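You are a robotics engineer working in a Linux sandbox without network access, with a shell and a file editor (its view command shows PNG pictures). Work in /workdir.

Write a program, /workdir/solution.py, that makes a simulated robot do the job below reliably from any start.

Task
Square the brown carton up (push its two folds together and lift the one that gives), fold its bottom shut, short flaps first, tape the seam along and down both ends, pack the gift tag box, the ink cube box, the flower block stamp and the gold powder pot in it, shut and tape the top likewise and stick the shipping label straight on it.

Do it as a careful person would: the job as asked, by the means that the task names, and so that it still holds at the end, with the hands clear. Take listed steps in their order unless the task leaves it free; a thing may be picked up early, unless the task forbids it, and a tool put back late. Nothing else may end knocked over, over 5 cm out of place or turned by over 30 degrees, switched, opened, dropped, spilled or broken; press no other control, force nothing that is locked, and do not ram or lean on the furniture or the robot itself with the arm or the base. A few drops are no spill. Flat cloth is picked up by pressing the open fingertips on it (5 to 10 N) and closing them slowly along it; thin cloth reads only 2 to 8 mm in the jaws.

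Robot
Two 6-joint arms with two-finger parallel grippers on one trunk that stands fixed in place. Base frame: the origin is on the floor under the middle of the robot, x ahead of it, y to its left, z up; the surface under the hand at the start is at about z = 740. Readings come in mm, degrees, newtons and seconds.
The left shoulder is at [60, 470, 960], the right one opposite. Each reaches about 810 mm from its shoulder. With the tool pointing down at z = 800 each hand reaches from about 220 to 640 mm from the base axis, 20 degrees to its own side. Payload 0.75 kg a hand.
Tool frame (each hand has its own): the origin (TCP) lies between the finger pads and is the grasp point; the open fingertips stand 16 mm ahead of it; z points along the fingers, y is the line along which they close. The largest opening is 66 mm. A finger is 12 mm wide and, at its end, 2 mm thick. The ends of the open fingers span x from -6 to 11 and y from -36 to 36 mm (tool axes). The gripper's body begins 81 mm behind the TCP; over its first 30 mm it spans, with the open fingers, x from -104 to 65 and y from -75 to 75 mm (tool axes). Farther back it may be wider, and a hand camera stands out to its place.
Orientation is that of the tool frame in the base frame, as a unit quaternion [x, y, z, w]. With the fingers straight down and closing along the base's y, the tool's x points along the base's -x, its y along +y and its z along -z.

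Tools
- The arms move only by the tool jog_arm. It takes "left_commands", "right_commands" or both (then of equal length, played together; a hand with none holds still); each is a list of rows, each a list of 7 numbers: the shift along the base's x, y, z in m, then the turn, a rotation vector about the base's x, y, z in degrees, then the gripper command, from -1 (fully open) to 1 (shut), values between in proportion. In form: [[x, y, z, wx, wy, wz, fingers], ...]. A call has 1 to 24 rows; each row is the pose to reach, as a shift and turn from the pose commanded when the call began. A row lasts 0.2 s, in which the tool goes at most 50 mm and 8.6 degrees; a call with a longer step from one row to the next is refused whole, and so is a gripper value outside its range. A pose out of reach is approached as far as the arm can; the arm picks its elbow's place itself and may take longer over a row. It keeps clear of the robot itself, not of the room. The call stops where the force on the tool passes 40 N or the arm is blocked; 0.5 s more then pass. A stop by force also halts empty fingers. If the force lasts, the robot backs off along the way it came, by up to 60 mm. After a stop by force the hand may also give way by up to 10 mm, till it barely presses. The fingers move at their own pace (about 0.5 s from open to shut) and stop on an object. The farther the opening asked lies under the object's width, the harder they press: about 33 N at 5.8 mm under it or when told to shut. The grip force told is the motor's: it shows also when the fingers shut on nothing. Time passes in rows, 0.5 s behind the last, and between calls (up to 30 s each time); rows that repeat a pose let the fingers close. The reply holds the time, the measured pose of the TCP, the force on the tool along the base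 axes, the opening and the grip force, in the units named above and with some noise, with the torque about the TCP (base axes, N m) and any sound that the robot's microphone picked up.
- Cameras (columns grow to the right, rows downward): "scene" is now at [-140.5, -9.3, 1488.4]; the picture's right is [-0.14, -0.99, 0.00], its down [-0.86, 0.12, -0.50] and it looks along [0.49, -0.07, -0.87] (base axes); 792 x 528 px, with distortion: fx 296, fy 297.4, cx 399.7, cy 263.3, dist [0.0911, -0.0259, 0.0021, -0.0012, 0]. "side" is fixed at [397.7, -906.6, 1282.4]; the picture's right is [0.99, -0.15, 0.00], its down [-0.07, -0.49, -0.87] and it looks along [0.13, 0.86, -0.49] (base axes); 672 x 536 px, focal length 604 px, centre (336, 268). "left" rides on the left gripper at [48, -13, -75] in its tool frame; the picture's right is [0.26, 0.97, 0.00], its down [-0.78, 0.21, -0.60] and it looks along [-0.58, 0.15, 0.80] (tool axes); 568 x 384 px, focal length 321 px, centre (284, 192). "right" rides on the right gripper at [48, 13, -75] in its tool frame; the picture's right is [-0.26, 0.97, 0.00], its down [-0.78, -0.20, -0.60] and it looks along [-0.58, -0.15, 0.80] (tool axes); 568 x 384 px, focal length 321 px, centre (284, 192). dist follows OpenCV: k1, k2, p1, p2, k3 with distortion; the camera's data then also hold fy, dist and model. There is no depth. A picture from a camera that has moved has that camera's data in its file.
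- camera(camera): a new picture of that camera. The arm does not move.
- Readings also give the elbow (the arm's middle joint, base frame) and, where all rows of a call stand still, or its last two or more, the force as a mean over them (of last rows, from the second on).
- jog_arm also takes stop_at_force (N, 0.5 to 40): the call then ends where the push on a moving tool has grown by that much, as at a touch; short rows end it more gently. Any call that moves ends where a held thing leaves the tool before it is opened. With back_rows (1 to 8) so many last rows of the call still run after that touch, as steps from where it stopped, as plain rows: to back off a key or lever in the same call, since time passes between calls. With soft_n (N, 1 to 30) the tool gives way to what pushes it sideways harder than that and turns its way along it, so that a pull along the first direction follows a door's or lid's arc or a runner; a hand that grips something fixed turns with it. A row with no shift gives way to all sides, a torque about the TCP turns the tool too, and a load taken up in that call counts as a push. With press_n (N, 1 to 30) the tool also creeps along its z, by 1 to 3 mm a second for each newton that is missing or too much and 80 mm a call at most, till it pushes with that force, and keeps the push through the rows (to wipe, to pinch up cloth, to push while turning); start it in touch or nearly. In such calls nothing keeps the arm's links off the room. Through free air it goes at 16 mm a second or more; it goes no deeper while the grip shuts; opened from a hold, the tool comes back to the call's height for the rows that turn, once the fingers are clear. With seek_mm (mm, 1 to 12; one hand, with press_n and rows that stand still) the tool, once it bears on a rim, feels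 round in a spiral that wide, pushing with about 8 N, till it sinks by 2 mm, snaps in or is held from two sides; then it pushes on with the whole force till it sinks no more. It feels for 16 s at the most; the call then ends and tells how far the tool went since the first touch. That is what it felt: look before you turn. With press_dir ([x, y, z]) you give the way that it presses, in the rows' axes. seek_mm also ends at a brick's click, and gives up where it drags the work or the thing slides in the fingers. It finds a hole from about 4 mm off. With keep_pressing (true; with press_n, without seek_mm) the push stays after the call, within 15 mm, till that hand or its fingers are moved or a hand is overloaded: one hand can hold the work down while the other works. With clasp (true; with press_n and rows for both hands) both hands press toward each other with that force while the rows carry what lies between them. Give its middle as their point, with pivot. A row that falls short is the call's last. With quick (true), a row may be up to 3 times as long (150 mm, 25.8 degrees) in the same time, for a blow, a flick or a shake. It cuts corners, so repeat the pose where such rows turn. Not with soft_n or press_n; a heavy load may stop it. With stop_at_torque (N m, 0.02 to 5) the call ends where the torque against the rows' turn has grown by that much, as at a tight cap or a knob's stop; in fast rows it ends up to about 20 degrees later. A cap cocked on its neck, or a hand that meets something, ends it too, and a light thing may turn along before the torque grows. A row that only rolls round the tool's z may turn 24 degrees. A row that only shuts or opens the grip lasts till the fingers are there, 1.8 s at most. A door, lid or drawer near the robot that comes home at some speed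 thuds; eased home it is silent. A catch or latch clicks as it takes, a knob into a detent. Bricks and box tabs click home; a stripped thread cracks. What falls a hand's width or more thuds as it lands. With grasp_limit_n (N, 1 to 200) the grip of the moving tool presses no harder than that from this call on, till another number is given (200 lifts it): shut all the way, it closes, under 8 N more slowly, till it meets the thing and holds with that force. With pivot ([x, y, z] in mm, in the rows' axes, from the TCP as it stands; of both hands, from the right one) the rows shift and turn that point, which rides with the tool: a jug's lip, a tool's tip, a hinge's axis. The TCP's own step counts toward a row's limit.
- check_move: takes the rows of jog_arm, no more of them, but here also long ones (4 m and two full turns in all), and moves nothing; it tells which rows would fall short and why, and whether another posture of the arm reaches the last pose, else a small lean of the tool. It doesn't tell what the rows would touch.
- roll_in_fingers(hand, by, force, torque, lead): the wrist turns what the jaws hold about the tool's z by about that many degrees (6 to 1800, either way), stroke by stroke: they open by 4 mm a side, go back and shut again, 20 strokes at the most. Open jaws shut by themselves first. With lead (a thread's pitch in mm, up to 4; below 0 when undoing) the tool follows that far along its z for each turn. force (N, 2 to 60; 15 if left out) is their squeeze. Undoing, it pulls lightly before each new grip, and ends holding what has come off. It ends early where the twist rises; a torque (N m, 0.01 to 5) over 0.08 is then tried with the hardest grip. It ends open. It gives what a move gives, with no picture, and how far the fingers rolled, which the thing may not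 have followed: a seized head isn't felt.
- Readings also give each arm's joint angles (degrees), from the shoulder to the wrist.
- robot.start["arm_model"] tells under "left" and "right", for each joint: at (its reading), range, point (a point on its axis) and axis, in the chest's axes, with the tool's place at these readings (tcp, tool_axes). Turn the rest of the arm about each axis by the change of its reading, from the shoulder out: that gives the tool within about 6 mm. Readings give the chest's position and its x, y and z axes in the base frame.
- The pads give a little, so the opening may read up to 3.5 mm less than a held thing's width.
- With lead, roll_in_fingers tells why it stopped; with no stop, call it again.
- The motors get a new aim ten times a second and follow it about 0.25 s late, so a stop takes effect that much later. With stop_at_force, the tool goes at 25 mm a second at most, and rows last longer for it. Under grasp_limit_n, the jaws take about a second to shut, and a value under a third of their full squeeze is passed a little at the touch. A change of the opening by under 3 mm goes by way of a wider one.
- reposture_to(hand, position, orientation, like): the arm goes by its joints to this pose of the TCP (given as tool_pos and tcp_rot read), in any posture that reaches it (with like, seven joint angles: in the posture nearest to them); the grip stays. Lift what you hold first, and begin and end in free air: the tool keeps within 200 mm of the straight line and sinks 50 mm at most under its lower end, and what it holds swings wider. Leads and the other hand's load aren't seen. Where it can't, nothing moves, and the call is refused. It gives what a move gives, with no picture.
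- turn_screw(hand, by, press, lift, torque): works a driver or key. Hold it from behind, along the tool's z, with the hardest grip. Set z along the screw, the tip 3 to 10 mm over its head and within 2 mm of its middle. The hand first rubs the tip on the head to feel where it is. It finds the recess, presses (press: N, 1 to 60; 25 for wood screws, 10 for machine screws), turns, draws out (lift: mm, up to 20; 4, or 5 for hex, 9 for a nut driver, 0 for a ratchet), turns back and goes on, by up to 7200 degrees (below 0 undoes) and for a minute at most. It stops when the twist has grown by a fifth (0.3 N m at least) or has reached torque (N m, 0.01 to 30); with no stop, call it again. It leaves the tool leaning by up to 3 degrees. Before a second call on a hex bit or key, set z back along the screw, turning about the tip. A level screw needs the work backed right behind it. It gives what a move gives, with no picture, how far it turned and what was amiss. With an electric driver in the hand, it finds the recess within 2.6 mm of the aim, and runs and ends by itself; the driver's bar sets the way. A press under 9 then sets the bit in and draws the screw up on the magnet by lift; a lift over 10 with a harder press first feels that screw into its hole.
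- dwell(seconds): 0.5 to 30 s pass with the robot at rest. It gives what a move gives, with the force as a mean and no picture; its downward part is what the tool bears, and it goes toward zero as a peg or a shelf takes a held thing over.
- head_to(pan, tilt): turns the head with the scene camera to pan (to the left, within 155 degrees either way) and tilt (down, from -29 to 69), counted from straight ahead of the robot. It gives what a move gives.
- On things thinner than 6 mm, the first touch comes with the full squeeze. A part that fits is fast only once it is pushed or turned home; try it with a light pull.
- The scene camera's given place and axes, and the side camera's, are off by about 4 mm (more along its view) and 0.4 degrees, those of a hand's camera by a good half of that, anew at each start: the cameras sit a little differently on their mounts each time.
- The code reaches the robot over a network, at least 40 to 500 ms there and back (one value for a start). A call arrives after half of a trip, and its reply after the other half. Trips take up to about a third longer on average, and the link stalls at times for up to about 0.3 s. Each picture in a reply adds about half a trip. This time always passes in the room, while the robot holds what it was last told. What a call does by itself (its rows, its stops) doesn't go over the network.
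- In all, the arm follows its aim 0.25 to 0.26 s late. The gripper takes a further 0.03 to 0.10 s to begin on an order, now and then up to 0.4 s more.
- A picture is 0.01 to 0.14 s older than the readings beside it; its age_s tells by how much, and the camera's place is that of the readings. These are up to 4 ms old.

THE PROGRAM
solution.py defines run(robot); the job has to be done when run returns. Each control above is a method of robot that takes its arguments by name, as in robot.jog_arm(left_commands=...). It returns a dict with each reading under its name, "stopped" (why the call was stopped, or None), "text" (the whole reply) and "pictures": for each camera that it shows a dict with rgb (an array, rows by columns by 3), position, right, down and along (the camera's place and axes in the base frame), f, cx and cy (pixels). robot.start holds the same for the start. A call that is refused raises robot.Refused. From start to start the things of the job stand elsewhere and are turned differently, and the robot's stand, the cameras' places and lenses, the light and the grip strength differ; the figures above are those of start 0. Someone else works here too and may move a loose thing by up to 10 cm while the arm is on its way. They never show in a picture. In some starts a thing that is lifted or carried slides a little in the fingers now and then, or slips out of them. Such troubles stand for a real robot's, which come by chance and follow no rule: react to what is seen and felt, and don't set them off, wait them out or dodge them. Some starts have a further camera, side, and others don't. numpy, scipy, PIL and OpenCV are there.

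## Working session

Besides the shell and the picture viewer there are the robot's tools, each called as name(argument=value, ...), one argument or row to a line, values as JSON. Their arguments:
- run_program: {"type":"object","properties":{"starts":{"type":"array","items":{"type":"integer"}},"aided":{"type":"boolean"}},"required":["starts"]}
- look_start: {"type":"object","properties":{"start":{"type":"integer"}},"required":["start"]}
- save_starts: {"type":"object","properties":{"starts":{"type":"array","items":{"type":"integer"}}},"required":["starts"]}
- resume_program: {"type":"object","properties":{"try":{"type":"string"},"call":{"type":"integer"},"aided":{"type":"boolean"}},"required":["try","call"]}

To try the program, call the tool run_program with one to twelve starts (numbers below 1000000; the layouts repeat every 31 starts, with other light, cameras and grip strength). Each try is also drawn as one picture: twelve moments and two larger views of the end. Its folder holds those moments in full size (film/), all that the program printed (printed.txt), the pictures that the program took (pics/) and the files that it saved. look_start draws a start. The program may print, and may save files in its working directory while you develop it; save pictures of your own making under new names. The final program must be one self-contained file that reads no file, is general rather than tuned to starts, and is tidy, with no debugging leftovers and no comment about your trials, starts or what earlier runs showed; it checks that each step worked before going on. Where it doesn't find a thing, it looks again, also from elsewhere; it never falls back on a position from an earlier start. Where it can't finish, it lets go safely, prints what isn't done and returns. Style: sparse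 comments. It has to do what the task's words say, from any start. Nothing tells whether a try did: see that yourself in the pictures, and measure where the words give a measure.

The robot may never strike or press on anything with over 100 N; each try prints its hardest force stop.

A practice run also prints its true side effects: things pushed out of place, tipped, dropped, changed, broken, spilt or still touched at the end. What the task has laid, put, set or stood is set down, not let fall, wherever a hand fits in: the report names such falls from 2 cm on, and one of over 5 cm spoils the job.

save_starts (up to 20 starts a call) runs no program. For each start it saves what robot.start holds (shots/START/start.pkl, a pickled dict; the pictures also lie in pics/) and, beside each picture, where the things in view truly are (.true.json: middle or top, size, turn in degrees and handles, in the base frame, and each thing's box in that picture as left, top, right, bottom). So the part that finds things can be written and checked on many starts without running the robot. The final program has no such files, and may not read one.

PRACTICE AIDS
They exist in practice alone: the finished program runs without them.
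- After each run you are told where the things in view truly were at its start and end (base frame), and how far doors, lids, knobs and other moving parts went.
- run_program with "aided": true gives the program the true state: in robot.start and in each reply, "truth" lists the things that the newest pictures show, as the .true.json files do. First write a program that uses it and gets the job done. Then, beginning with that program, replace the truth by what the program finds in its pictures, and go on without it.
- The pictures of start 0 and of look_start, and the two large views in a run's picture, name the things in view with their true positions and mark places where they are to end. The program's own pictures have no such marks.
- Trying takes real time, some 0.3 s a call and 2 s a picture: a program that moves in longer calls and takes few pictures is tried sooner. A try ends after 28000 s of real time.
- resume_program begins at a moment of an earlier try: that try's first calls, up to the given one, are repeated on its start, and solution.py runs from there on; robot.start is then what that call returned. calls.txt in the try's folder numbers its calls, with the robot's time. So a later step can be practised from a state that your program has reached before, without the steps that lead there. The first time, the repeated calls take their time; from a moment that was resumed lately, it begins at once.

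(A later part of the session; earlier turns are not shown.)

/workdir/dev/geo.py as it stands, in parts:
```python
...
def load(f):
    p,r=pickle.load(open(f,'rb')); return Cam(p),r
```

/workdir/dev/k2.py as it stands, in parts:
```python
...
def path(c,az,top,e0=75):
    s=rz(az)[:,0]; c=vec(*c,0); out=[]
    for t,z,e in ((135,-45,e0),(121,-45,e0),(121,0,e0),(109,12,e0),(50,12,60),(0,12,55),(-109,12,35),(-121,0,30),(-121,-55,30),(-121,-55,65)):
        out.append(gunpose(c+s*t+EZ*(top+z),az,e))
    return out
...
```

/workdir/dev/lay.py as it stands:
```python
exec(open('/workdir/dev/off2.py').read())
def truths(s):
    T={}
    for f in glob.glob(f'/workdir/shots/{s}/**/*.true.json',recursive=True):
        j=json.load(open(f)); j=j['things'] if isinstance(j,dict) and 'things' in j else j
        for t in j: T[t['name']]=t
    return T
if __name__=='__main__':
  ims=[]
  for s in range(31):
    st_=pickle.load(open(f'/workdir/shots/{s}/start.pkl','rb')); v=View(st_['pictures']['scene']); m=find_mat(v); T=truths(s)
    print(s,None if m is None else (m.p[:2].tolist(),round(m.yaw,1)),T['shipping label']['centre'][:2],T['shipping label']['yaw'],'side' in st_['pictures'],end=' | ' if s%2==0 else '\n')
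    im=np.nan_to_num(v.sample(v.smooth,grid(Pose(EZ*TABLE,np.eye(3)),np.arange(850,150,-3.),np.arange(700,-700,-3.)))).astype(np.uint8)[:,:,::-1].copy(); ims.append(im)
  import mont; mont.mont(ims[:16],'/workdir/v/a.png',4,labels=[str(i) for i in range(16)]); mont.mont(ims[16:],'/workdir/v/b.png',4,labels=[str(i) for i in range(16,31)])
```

```bash
cd /workdir; for f in f12 f14 f15 f24 f26 f27 f28 f29 f30; do echo "## $f"; cat dev/$f.py; done
```

```text
## f12
def run(robot):
    S=restore(robot); rig=S['rig']; L=rig['left']
    U=upright(truebox() if DEV.truth else shot2(rig)); G=U.inv()@L.target
    U=Pose((440,60,861),rz(-90)); rig.go('left',L.target+EZ*8,U@G+EZ*8,U@G,speed=12); U=upright(shot2(rig))
    sh=lambda a,r,p=30: tipf(flap(U,(1,0),a,r,0,8),aim(80,p,0))
    P=[sh(-20,60),sh(20,60),sh(50,55),sh(80,48),sh(102,44)]
    rig.swing('right',P[0]+vec(0,-30,60),best('right',*P)); rig.go('right',P[0],grip=SHUT); rig.go('right',*P[1:],speed=12); shot2(rig)
    rig.jaws('left',OPEN)
    A=lambda x,z: tipf(U(x,0,z),aim(0,90,0))
    rig.go('left',L.target.ahead(-45)); rig.go('left',L.target+vec(-30,40,40)); rig.swing('left',A(-30,140),best('left',A(-30,140),A(0,40))); U=upright(shot2(rig))
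    ckpt('b',S)
    rig.go('left',A(-28,100)); rig.settle('left',within=1); rig.go('left',A(-22,75),A(-10,50),A(0,44),A(0,39),speed=8); shot2(rig)
    rig.go('right',sh(60,48),sh(60,48).ahead(-90),speed=15); U=upright(shot2(rig))
    ckpt('c',S)
    lo=lambda a,r,p=25,y=35: tipf(flap(U,(0,-1),a,r,20,7),aim(y,p,0))
    P=[lo(-20,68),lo(0,68),lo(20,62),lo(45,54)]
    rig.go('right',lo(-40,110)+vec(0,-80,0),P[0],by_joints=True); rig.go('right',P[1],speed=10); shot2(rig)
    rig.go('right',P[2],speed=8); shot2(rig)
    rig.go('right',P[3],speed=8); shot2(rig)
    ckpt('d',S)
    rig.go('left',A(0,150),speed=15); shot2(rig)
    rig.go('left',A(-120,200)); rig.go('right',lo(70,50,30),lo(97,45,35),speed=8); shot2(rig)
    ckpt('e',S)
## f14
def edge_grip(box,n,end,angle,p=20,r=52,deep=12):
    F=box.flap(n,angle); inward=-end*box.pose.R[:,0]
    z=inward*cos(p)-F.R[:,0]*sin(p); y=np.cross(z,-F.R[:,0]*cos(p)-inward*sin(p))
    return Pose(F(r,0,CARD/2)-inward*(102-deep),frame(z,y))
def run(robot):
    S=restore(robot); rig=S['rig']; L=rig['left']; R=rig['right']; furnish(rig)
    box=S['box']=rig.things['carton']=Carton(Pose((441.2,61.5,861),rz(-91))); box.flaps[(1,0),1]=box.flaps[(-1,0),1]=95
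    U=box.pose; A=lambda x,z,p=90: tipf(U(x,0,z),aim(-1,90,0)).turned(rx(90-p),U(x,0,z))
    rig.go('left',A(1,36),speed=5); see(rig,box,pic=False)
    B=lambda a: edge_grip(box,(0,1),1,a); U=box.pose
    travel(rig,'right',B(0).ahead(-45),B(0),B(40),B(80),grip=opening(40)); rig.go('right',B(0),speed=12); rig.jaws('right',SHUT); see(rig,box); box.pose=U
    rig.go('right',B(15),B(30),B(42),speed=8,push=-EZ*3); see(rig,box); box.pose=U
    ckpt('d',S)
    rig.go('left',A(0,100),A(-20,135,100),A(-90,150,130),speed=15); see(rig,box); box.pose=U
    rig.go('right',B(55),B(70),B(85),speed=8,push=-EZ*4); see(rig,box); V=box.pose
    C=lambda a: edge_grip(box,(0,-1),-1,a)
    travel(rig,'left',C(0).ahead(-45),C(0),C(40),C(80),grip=opening(40)); rig.go('left',C(0),speed=12); rig.jaws('left',SHUT); see(rig,box); box.pose=V
    rig.go('left',*[C(a) for a in (15,30,45,60,75,85)],speed=8,push=-EZ*3); see(rig,box); box.pose=V
    ckpt('e',S)
    rig.move(*[{'left':C(a),'right':B(a)} for a in (70,58,48)],speed=8); see(rig,box); box.pose=V
    rig.move({h:(None,opening(16)) for h in HANDS},hold=3); rig.move({'left':C(48).ahead(-70),'right':B(48).ahead(-70)},speed=10); see(rig,box)
    ckpt('f',S)
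## f15
def edge_grip(box,n,end,angle,p=20,r=52,deep=12):
    F=box.flap(n,angle); inward=-end*box.pose.R[:,0]
    z=inward*cos(p)-F.R[:,0]*sin(p); y=np.cross(z,-F.R[:,0]*cos(p)-inward*sin(p))
    return Pose(F(r,0,CARD/2)-inward*(102-deep),frame(z,y))
def run(robot):
    S=restore(robot); rig=S['rig']; L=rig['left']; R=rig['right']; furnish(rig)
    box=S['box']=rig.things['carton']; U=box.pose; B=lambda a: edge_grip(box,(0,1),1,a)
    rig.go('left',L.target+vec(-8,0,35),speed=12); see(rig,box); box.pose=U
    travel(rig,'left',edge_grip(box,(0,-1),-1,0).ahead(-60)); see(rig,box); box.pose=U
    rig.go('right',B(55),B(70),B(85),speed=8,push=-EZ*4); see(rig,box); V=box.pose
    C=lambda a: edge_grip(box,(0,-1),-1,a)
    travel(rig,'left',C(0).ahead(-45),C(0),C(40),C(80),grip=opening(40)); rig.go('left',C(0),speed=12); rig.jaws('left',SHUT); see(rig,box); box.pose=V
    rig.go('left',*[C(a) for a in (15,30,45,60,75,85)],speed=8,push=-EZ*3); see(rig,box); box.pose=V
    ckpt('e',S)
    rig.move(*[{'left':C(a),'right':B(a)} for a in (70,58,48)],speed=8); see(rig,box); box.pose=V
    rig.move({h:(None,opening(16)) for h in HANDS},hold=3); rig.move({'left':C(48).ahead(-70),'right':B(48).ahead(-70)},speed=10); see(rig,box)
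    ckpt('f',S)
## f24
def run(robot):
    S=restore(robot); rig=S['rig']; L=rig['left']; R=rig['right']; box=S['box']; hold=S['hold']
    U=upright(box.pose); H=lambda y,z: U@tipf((5,y,z),aim(-28,45,0))
    travel(rig,'left',H(-104,61),H(-104,31),H(-5,31),grip=SHUT,margin=12); rig.go("left",H(-104,31),H(-5,31),speed=10); rig.go('left',H(-25,31),H(-25,90)); see(rig,box)
    if DRY: box.pose=U+U.R[:,1]*80
    G=Pose((479,-268,769),rz(-7)); G=Pose(G(-93.5,-17.5,0),G.R); P=G@hold
    travel(rig,'right',P+EZ*80,P); rig.go('right',P+EZ*15); rig.settle('right'); rig.go('right',P-EZ*2,speed=4); R.load=None; rig.go('right',P); gunerr(rig,hold,'down')
    rig.jaws('right',opening(44)); R.cargo=None; R.contact=TIP; rig.go('right',P.ahead(-70)); furnish(rig); see(rig,box); log(gun())
    ckpt('home',S)
    U=upright(box.pose); D=vec(108.5,-78.5,0); da=heading(D)
    def hands(B,tilt,gap):
        out={}
        for h in HANDS:
            s=SIDE[h]; d=-s*unit([1,-1,0]); out[h]=B@tipf(s*D+d*(33-gap)-EZ*16,aim(heading(d),tilt,180))
        return out
    def stop(B,tilt,f): 
        P=hands(B,tilt,0); return {h:(P[h],None,-B.R@unit(D)*SIDE[h]*f) for h in HANDS}
    A=U(0,0,-16); A1=vec(430,10,925); A2=vec(430,30,805.5)
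    at=lambda p,yaw,phi: Pose(p,rz(yaw)@rx(phi)@rz(-da))@Pose((0,0,16),np.eye(3))
    y0=U.yaw+da
    for way in (1,-1):
        path=[(at(A,y0,0),30),(at(A+EZ*30,y0,0),25),(at(A1,-75,0),15)]+[(at(A1,-75,way*p),15*cos(p)) for p in range(15,181,15)]+[(at(A2+EZ*25,-68,way*180),-28),(at(A2,-68,way*180),-32)]
        qs=[posture_for(rig,h,[hands(U,30,55)[h]]+[hands(B,t,0)[h] for B,t in path]) for h in HANDS]; log(way,qs)
        if all(q is not None for q in qs): break
    for h in HANDS:
        travel(rig,h,hands(U,30,55)[h],*[hands(B,t,0)[h] for B,t in path],grip=OPEN)
    rig.move(hands(U,30,12),speed=10); rig.settle(*HANDS); rig.move(stop(*path[0],11),speed=4); see(rig,box)
    ckpt('clasp',S)
    rig.move(*[stop(*p,11) for p in path[1:3]],speed=12); see(rig,box)
    rig.move(*[stop(*p,11) for p in path[3:9]],speed=12); see(rig,box)
    rig.move(*[stop(*p,11) for p in path[9:15]],speed=12); see(rig,box)
    rig.move(*[stop(*p,11) for p in path[15:]],speed=8); see(rig,box)
    rig.move(hands(path[-1][0],-32,55),speed=8); box.flip=ry(180); see(rig,box)
    ckpt('flipped',S)
## f26
def run(robot):
    S=restore(robot); rig=S['rig']; L=rig['left']; R=rig['right']; box=S['box']; furnish(rig)
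    box.flip=rx(180); box.pose=Pose(box.pose.p,box.pose.R@rz(180))
    for k in box.flaps: box.flaps[k]=0 if k[1]>0 else 90
    see(rig,box,pic=False)
    for pair in (((-1,0),(1,0)),((0,1),(0,-1))):
        U=box.pose=upright(box.pose)
        def at(h,a,r,d):
            n=pair[h=='right']; return tipf(box.flap(n,a)(r,0,-d),aim(*({'left':(-85,60),'right':(70,60)} if pair[0][0] else {'left':(-75,58),'right':(65,58)})[h]))
        path=[(0,105,30),(0,62,30 if pair[0][0] else 22),(-15,62,7),(-30,62,5),(-45,60,4),(-60,58,4),(-85,54,3),(-105,52,3)]
        for h in HANDS: travel(rig,h,*[at(h,*p) for p in path],grip=SHUT,margin=15)
        if pair[0][0]: rig.move(*[{h:at(h,*p) for h in HANDS} for p in path[1:]],speed=10)
        else:
            ckpt('long',S)
            for p in path[1:]: rig.move({h:at(h,*p) for h in HANDS},speed=10); see(rig,box); box.pose=U
        rig.move(*[{h:at(h,*p) for h in HANDS} for p in [(-70,60,4),(-40,75,10),(-25,115,10)]],speed=15)
        for n in pair: box.flaps[n,1]=-55
        see(rig,box)
    travel(rig,'right',rest_pose('right')); travel(rig,'left',survey_pose('left',vec(412,330,760),0,90,0,300),grip=OPEN); rig.look('left'); see(rig,box)
    ckpt('spread',S)
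## f27
GOODS={'ink cube box':((104,38,26),(47,-24),0,78,0),'gift tag box':((84,52,30),(-57,19),0,90,8),'flower block stamp':((62,42,27),(40,39),90,72,0),'gold powder pot':((48,48,41),(-45,-45),-90,78,0)}
def run(robot):
    S=restore(robot); rig=S['rig']; L=rig['left']; R=rig['right']; box=S['box']; furnish(rig)
    U=box.pose=upright(box.pose)
    at={'gift tag box':(414,386),'ink cube box':(417,456),'flower block stamp':(410,312),'gold powder pot':(407,240)}
    rig.things['goods']=rig.things['goods'][:1]
    for n,(size,*_) in GOODS.items(): rig.things[n]=[block(Pose((*at[n],748),rz(177)),(-size[0]/2,-size[1]/2,0),(size[0]/2,size[1]/2,size[2]))]
    for n,(size,spot,az,p,off) in GOODS.items():
        I=Pose((*at[n],748),rz(-3)); g=tipf((off,0,size[2]-15),aim(0,p)); D=Pose((*U(*spot,0)[:2],747),U.R@rz(az)); M=Pose((*U(spot[0]*0.8,spot[1]*0.75,0)[:2],747),D.R)
        travel(rig,'left',I@g+EZ*60,I@g,grip=opening(min(66,size[1]+16))); rig.settle('left',within=1); rig.look('left'); rig.go('left',I@g,speed=12); rig.jaws('left',SHUT); log(n,L.width,er(rig,'left'))
        del rig.things[n]; L.cargo=np.array([(*g.inv()(x,0,size[2]/2),size[1]/2) for x in np.linspace(-1,1,4)*(size[0]-size[1])/2])
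        rig.go('left',I@g+EZ*70,speed=15); rig.look('left')
        travel(rig,'left',M@g+EZ*110,M@g+EZ*60,D@g,margin=15); rig.settle('left',within=1); rig.look('left')
        rig.go('left',M@g+EZ*68,D@g+EZ*42,D@g+EZ*12,speed=12); rig.settle('left',within=1); rig.go('left',D@g,speed=5); log(er(rig,'left'))
        rig.jaws('left',opening(size[1]+7)); L.cargo=None; rig.go('left',D@g+EZ*25,M@g+EZ*120,speed=15); rig.look('left'); see(rig,box); U=box.pose=upright(box.pose)
        if not DRY and n in DEV.truth: t=DEV.truth[n]; log(n,U.local(t['centre'])+EZ*(U.p[2]-size[2]/2),'want',spot,wrap(t['yaw']-U.yaw-az,180),t['tilt'])
    travel(rig,'left',survey_pose('left',U(0,0,-40),40,75,0,280),grip=OPEN); rig.look('left')
    ckpt('packed',S)
## f28
def run(robot):
    S=restore(robot); rig=S['rig']; L=rig['left']; R=rig['right']; box=S['box']; furnish(rig); rig.things['goods']=rig.things['goods'][:1]
    U=box.pose=upright(box.pose)
    def at(h,a,r,d=8): return tipf(box.flap((SIDE[h],0),a)(r,0,d),U.R@aim(90+90*SIDE[h]+(8 if h=='left' else 0),30))
    path=[(-75,75),(-52,62),(-30,54),(0,54),(25,58),(50,55),(80,48),(102,44)]
    for h in HANDS: travel(rig,h,at(h,*path[0]).ahead(-30),*[at(h,*p) for p in path],grip=SHUT,margin=15)
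    for part in (path[:3],path[3:5],path[5:]):
        rig.move(*[{h:at(h,*p) for h in HANDS} for p in part],speed=10); see(rig,box); box.pose=U
    rig.go('left',at('left',60,50),at('left',60,50).ahead(-60),speed=15); see(rig,box); U=box.pose=upright(box.pose)
    if DRY: box.flaps[(1,0),1]=100; box.flaps[(-1,0),1]=50
    A=lambda x,z: U@tipf((x,0,z),aim(90,90,0))
    travel(rig,'left',A(-28,125),A(0,36),grip=OPEN,margin=12); rig.go('left',A(-28,100)); rig.settle('left',within=1); rig.go('left',A(-22,75),A(-10,50),A(0,44),A(0,37),speed=8)
    rig.go('right',at('right',60,48),at('right',60,48).ahead(-90),speed=15); see(rig,box); U=box.pose=upright(box.pose)
    if DRY: box.flaps[(-1,0),1]=95
    ckpt('c',S)
    B=lambda a: edge_grip(box,(0,1),1,a); C=lambda a: edge_grip(box,(0,-1),-1,a)
    a=-50
    travel(rig,'right',B(a).ahead(-45),B(a),B(0),B(40),B(70),grip=opening(40),margin=15); rig.go('right',B(a),speed=12); rig.jaws('right',SHUT); see(rig,box); box.pose=U
    rig.go('right',*[B(a) for a in (-35,-20,0,15,30,42)],speed=8,push=-EZ*3); see(rig,box); box.pose=U
    if DRY: box.flaps[(0,1),1]=42
    rig.go('left',L.target+vec(-8,0,35),speed=12)
    travel(rig,'left',C(a).ahead(-45),C(a),C(0),C(40),C(70),grip=opening(40),margin=15)
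    rig.go('right',B(55),B(70),speed=8,push=-EZ*4); see(rig,box); V=box.pose=upright(box.pose)
    rig.go('left',C(a),speed=12); rig.jaws('left',SHUT)
    rig.go('left',*[C(a) for a in (-35,-20,0,15,30,45,60,70)],speed=8,push=-EZ*3); see(rig,box); box.pose=V
    ckpt('e',S)
## f29
def run(robot):
    S=restore(robot); rig=S['rig']; L=rig['left']; R=rig['right']; GUN=(482,-267,-8); furnish(rig,GUN); rig.things['goods']=rig.things['goods'][:1]
    box=S['box']; B=lambda a: edge_grip(box,(0,1),1,a); C=lambda a: edge_grip(box,(0,-1),-1,a)
    rig.move(*[{'left':C(a),'right':B(a)} for a in (58,46)],speed=8)
    rig.jaws('right',opening(16)); rig.go('right',B(46).ahead(-70),speed=10); box.flaps[(0,1),1]=box.flaps[(0,-1),1]=42
    G=Pose((*GUN[:2],769),rz(GUN[2])); G=Pose(G(-93.5,-17.5,0),G.R); P=G@Pose((57,0,-1),ry(-45)@aim(180,90))
    travel(rig,'right',P.ahead(-60),P,grip=opening(44))
    G,hold=takegun(rig,S,57,-1,45,GUN); R.contact=hold.inv()(ROLLER_)
    rig.go('right',P+EZ*110,speed=15)
    U1=Pose((425,-115,787.2),rz(-35)); T=lambda s,z,e: gunpose(U1(s,0,49.5+z),U1.yaw,e)@hold
    travel(rig,'right',T(175,60,82),T(121,-50,82),T(121,0,80),T(108,12,72),T(40,12,60),T(-108,12,40)); see(rig,box)
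    U0=upright(box.pose); g=U0.inv()@L.target
    rig.go('left',*[U0.towards(U1,t)@g+EZ*5 for t in np.linspace(0,1,6)],U1@g,speed=12); box.pose=U1; see(rig,box)
    rig.jaws('left',opening(16)); rig.go('left',L.target.ahead(-70),speed=10); see(rig,box)
    U=upright(box.pose); H=lambda z,s=-45,p=45: U@tipf((s,0,z),aim(0,p,0))
    travel(rig,'left',H(125),H(50),grip=OPEN); rig.settle('left',within=1)
    rig.go('left',H(80),push=-EZ*5,speed=10); rig.go('left',H(53),push=-EZ*20,speed=8); see(rig,box)
    U=upright(box.pose); T=lambda s,z,e: gunpose(U(s,0,49.5+z),U.yaw,e)@hold; u=U.R[:,0]
    rig.go('right',T(145,-60,82)); rig.settle('right'); log('torque',weight_torque('right',R.q,R.load))
    step=lambda s,z,e,fs,fz: {'right':(T(s,z,e),None,u*fs+EZ*fz)}
    rig.move(step(125,-60,82,0,0),step(122,-60,82,-16,0),speed=5); roll(rig,hold,U,'press')
    rig.move(step(122,-10,82,-16,0),step(119,4,82,-13,0),step(112,12,82,-9,-4),step(95,13,80,-4,-8),speed=4); roll(rig,hold,U,'over')
    rig.move(step(-5,13,75,-4,-8),speed=7); roll(rig,hold,U,'mid')
    rig.go('left',L.target+EZ*40,speed=10)
    H=lambda z: U@tipf((0,58,z),aim(-58,33,0))
    travel(rig,'left',H(85).ahead(-20),H(50),grip=SHUT,margin=15); rig.go('left',H(70)); rig.go('left',H(51),push=-EZ*18,speed=6)
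    rig.move(step(-90,13,55,-4,-8),speed=7)
    rig.move(step(-106,13,45,-2,-7),step(-116,8,38,0,-6),step(-121,-4,33,6,-3),step(-122,-20,30,10,-2),step(-122,-50,30,10,-2),speed=4); roll(rig,hold,U,'down')
    rig.move(step(-122,-50,52,10,-2),spin=3); rig.move(step(-150,-50,52,0,0),speed=5); roll(rig,hold,U,'off')
    rig.go('right',T(-155,60,60)); rig.go('left',L.target+EZ*50); box.flaps[(0,1),1]=box.flaps[(0,-1),1]=90
    travel(rig,'right',gunpose((480,-340,900),-20,60)@hold); see(rig,box)
    U=upright(box.pose); H=lambda y,z: U@tipf((5,y,z),aim(-28,45,0))
    travel(rig,'left',H(-104,66),H(-104,34),H(5,34),grip=SHUT,margin=12); rig.go("left",H(-104,34),H(5,34),speed=10); rig.go('left',H(-15,34),H(-15,90)); see(rig,box)
    if DRY: box.pose=U+U.R[:,1]*80
    P=G@hold
    travel(rig,'right',P+EZ*80,P); rig.go('right',P+EZ*15); rig.settle('right'); rig.go('right',P-EZ*2,speed=4); R.load=None; rig.go('right',P)
    rig.jaws('right',opening(44)); R.cargo=None; R.contact=TIP; rig.go('right',P.ahead(-70)); furnish(rig,GUN); travel(rig,'left',rest_pose('left')); see(rig,box); log(gun())
    ckpt('taped',S)
    Lb=Pose((450,-440,815),rz(-22)); rig.things['feeder']=[block(Lb,(-33,-60,-75),(85,60,0))]
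    K=Lb@tipf((-41,0,0),aim(0,20,90))
    travel(rig,'right',K.ahead(-45),K,grip=opening(20),margin=10); rig.settle('right',within=1); rig.look('right'); side(rig)
    rig.go('right',K,speed=8); rig.jaws('right',SHUT); rig.look('right'); side(rig); log(tr('label'),R.width)
    for p in ((-8,0,12),(-25,0,35),(-50,0,70),(-60,0,110)):
        rig.go('right',K+Lb.R@vec(*p),speed=8); side(rig); log(tr('label'),R.width,er(rig,'right'))
    rig.look('right'); rig.look('scene')
    ckpt('label',S)
## f30
def run(robot):
    S=restore(robot); rig=S['rig']; L=rig['left']; R=rig['right']; box=S['box']; furnish(rig,(482,-267,-8))
    U=upright(box.pose); D=vec(108.5,-78.5,0); log(U.p,U.yaw)
    def hands(B,tilt,gap):
        out={}
        for h in HANDS:
            s=SIDE[h]; d=-s*unit([1,-1,0]); out[h]=B@tipf(s*D+d*(33-gap)-EZ*0,aim(heading(d),tilt,0))
        return out
    def stop(B,tilt,f):
        P=hands(B,tilt,0); return {h:(P[h],None,-B.R@unit(D)*SIDE[h]*f) for h in HANDS}
    V=Pose((430,10,861),rz(-80)); path=[U.towards(V,t)+EZ*4 for t in (0,.33,.66,1)]
    for h in HANDS: travel(rig,h,hands(U,35,55)[h],*[hands(B,35,0)[h] for B in path],grip=OPEN)
    rig.move(hands(U,35,12),speed=10); rig.settle(*HANDS); rig.move(stop(U,35,9),speed=4)
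    rig.move(*[stop(B,35,9) for B in path],stop(V,35,9),speed=12); rig.move(hands(V,35,55),speed=8); box.pose=V; see(rig,box)
    U=upright(box.pose)@Pose((0,0,49.5),rz(180))
    Lb=Pose((450,-440,815),rz(-22)); rig.things['feeder']=[block(Lb,(-33,-60,-75),(85,60,0))]
    K=Lb@tipf((-42,0,-1),aim(0,20,90))
    travel(rig,'right',K.ahead(-45),K,grip=opening(22),margin=10); rig.settle('right',within=1)
    rig.go('right',K,speed=8); rig.jaws('right',SHUT)
    rig.go('right',*[K+Lb.R@vec(*p) for p in ((-8,0,12),(-25,0,35),(-50,0,70),(-60,0,110))],speed=10)
    R.cargo=np.array([(x,-0.35*(z-16),z,14) for x in (-25,0,27) for z in (25,50,75,100)],float)
    A=lambda s,z,p: U@tipf((s,0,z),aim(0,p,90))
    travel(rig,'right',A(-18,100,20),A(-42,3,30)); rig.settle('right',within=1)
    H=lambda s,z: U@tipf((s,0,z),aim(180,55,0))
    travel(rig,'left',H(100,80),H(0,0),grip=opening(40))
    ckpt('over',S); side(rig); rig.look('left'); log(tr('label'))
    for p in ((-18,68,20),(-20,55,20),(-30,40,22),(-38,20,26),(-42,4,30)):
        rig.go('right',A(*p),speed=6); side(rig); log(p,[(U.local(t['centre']),wrap(t['yaw']-U.yaw+90,180),t['tilt']) for n,t in DEV.truth.items() if n=='shipping label'],er(rig,'right'))
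    rig.look('left')
    rig.go('left',H(35,20)); rig.go('left',H(35,1),push=-EZ*10,speed=5); rig.go('left',H(0,1),push=-EZ*10,speed=5); side(rig); log(tr('label'))
    rig.go('right',A(-40,8,30),grip=opening(12),hold=3); side(rig)
    rig.go('right',A(-75,8,30),speed=4); side(rig); rig.look('left'); rig.go('right',A(-140,50,30)); side(rig); log(tr('label'))
    rig.go('left',H(-50,1),push=-EZ*10,speed=5); rig.go('left',H(-30,60)); rig.go('left',H(100,120),grip=OPEN); side(rig); rig.look('left'); rig.look('scene')
    log([(U.local(t['centre']),wrap(t['yaw']-U.yaw+90,180),t) for n,t in DEV.truth.items() if n=='shipping label'])
```

View /workdir/start0/pics/000_side.png

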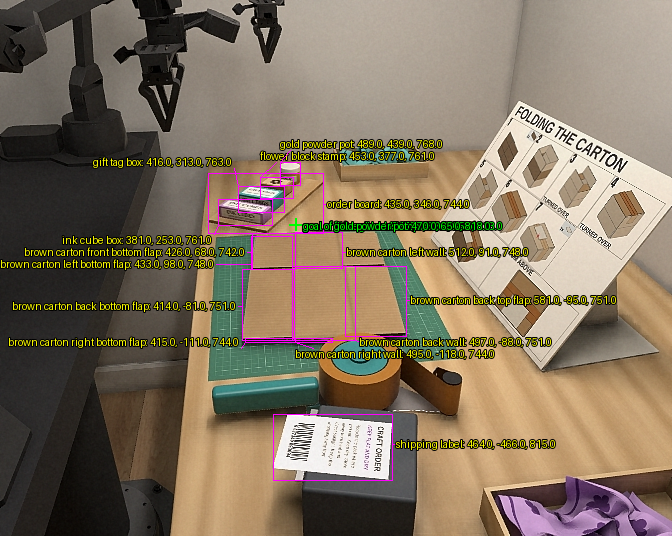

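```bash
cd /workdir; ls runs | tail -5; cat dev/g1.py; cat dev/tt.py dev/off2.py; cat mont.py; ls shots; python3 - <<'E'
import json
t=json.load(open('/workdir/shots/1/pics/000_scene.true.json')) if __import__('os').path.exists('/workdir/shots/1/pics/000_scene.true.json') else None
import glob
print(glob.glob('/workdir/shots/1/*'), glob.glob('/workdir/shots/1/*/*'))
E
```

```text
058_start26
058_start3
058_start30
058_start5
058_start8
def run(robot):
    restore(robot); rig=Rig(robot); T={t['name']:t for t in robot.start['truth']}
    fit=calibrate(rig); log('cal',fit.count('left'),fit.count('right'),rig['left'].offset,rig['right'].offset,rig.mat.p,rig.mat.yaw)
    ckpt('cal',{'rig':rig}); rig.look('scene'); T.update(DEV.truth)
    for h,spot,yaw in (('right',vec(*T['teal tape gun']['centre']),20),('right',vec(*T['shipping label']['centre']),10),('left',vec(*T['order board']['centre']),0)):
        for p in (90,75):
            P=survey_pose(h,spot,yaw,p,0,300)
            if inverse(h,P) is not None: rig.swing(h,P); rig.look(h); break
    rig.look('scene')
exec(open('/workdir/dev/tc.py').read())
exec(open('/workdir/dev/lay.py').read().split("if __name__")[0].split('\n',1)[1])
def truepose(th,T):
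    if isinstance(th,Gun):
        t=T.get('teal tape gun'); return t and Pose(Pose((*t['centre'][:2],769),rz(t['yaw']))(-93.5,-17.5,0),rz(t['yaw']))
    if isinstance(th,Flat): t=T.get('brown carton'); return t and Pose((*t['centre'][:2],740),rz(t['yaw']))
    t=T.get(th.name)
    return t and Pose((*t['centre'][:2],th.z),rz(t['yaw']+(90 if isinstance(th,Label) else 0)))
def err(th,T):
    p=truepose(th,T)
    if p is None: return None
    return np.r_[(th.pose.p-p.p)[:2],0 if getattr(th,'round',0) else wrap(th.pose.yaw-p.yaw,180 if isinstance(th,Good) else 360)]
def drawt(v,th,im,pose=None,z=2,col=(0,255,255)):
    pose=pose or th.pose; W=th.wires()[:,0]; W=W[~hidden(W,pose.local(v.pose.p),th.solids())]
    for u in (v.project(pose(W))+.5)*z: cv2.circle(im,tuple(u.astype(int)),1,col,-1)
def runtruth(s):
    T=truths(s)
    for f in sorted(glob.glob(f'/workdir/runs/058_start{s}/v*.pkl')): T.update(pickle.load(open(f,'rb'))['truth'])
    return T
import sys; sys.path.append('/workdir')
import glob,sys,time
src=''.join(open(f).read() for f in sorted(glob.glob('/workdir/src/*.py')))+'RESUME=None\n'+open('/workdir/dev/devtools.py').read()
exec(compile(src,'lib','exec')); DRY=True
def loadv(f,tint=None):
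    d=pickle.load(open(f,'rb')); v=object.__new__(View); v.__dict__.update(d); v.pose=Pose(*d['pose'])
    v.prepare(tint if tint is not None else d.get('tint'))
    if 'mat' in d: v.mat=Pose(*d['mat'])
    return v
import sys,cv2,numpy as np
def mont(files,out,cols,crop=None,scale=1.0,labels=None):
    ims=[]
    for i,f in enumerate(files):
        im=cv2.imread(f) if isinstance(f,str) else f
        if im is None: continue
        if crop: im=im[crop[1]:crop[3],crop[0]:crop[2]]
        im=cv2.resize(im,None,fx=scale,fy=scale,interpolation=cv2.INTER_CUBIC if scale>1 else cv2.INTER_AREA)
        t=labels[i] if labels else (f.split('/')[-1] if isinstance(f,str) else str(i))
        cv2.putText(im,t,(3,14),0,0.5,(0,255,255),1)
        ims.append(im)
    H=max(i.shape[0] for i in ims);W=max(i.shape[1] for i in ims)
    rows=(len(ims)+cols-1)//cols
    o=np.zeros((H*rows,W*cols,3),np.uint8)
    for k,im in enumerate(ims):
        o[k//cols*H:k//cols*H+im.shape[0],k%cols*W:k%cols*W+im.shape[1]]=im
    cv2.imwrite(out,o)
if __name__=='__main__':
    out,cols,scale=sys.argv[1],int(sys.argv[2]),float(sys.argv[3])
    a=sys.argv[4:];crop=None
    if a[0].count(',')==3: crop=[int(x) for x in a[0].split(',')];a=a[1:]
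    mont(a,out,cols,crop,scale)
0
1
10
11
12
13
14
15
16
17
18
19
2
20
21
22
23
24
25
26
27
28
29
3
30
4
5
6
7
8
9
['/workdir/shots/1/start.pkl', '/workdir/shots/1/pics'] ['/workdir/shots/1/pics/000_scene.png', '/workdir/shots/1/pics/000_left.json', '/workdir/shots/1/pics/000_left.png', '/workdir/shots/1/pics/000_side.true.json', '/workdir/shots/1/pics/000_scene.json', '/workdir/shots/1/pics/000_scene.true.json', '/workdir/shots/1/pics/000_right.true.json', '/workdir/shots/1/pics/000_right.png', '/workdir/shots/1/pics/000_left.true.json', '/workdir/shots/1/pics/000_side.json', '/workdir/shots/1/pics/000_right.json', '/workdir/shots/1/pics/000_side.png']
```

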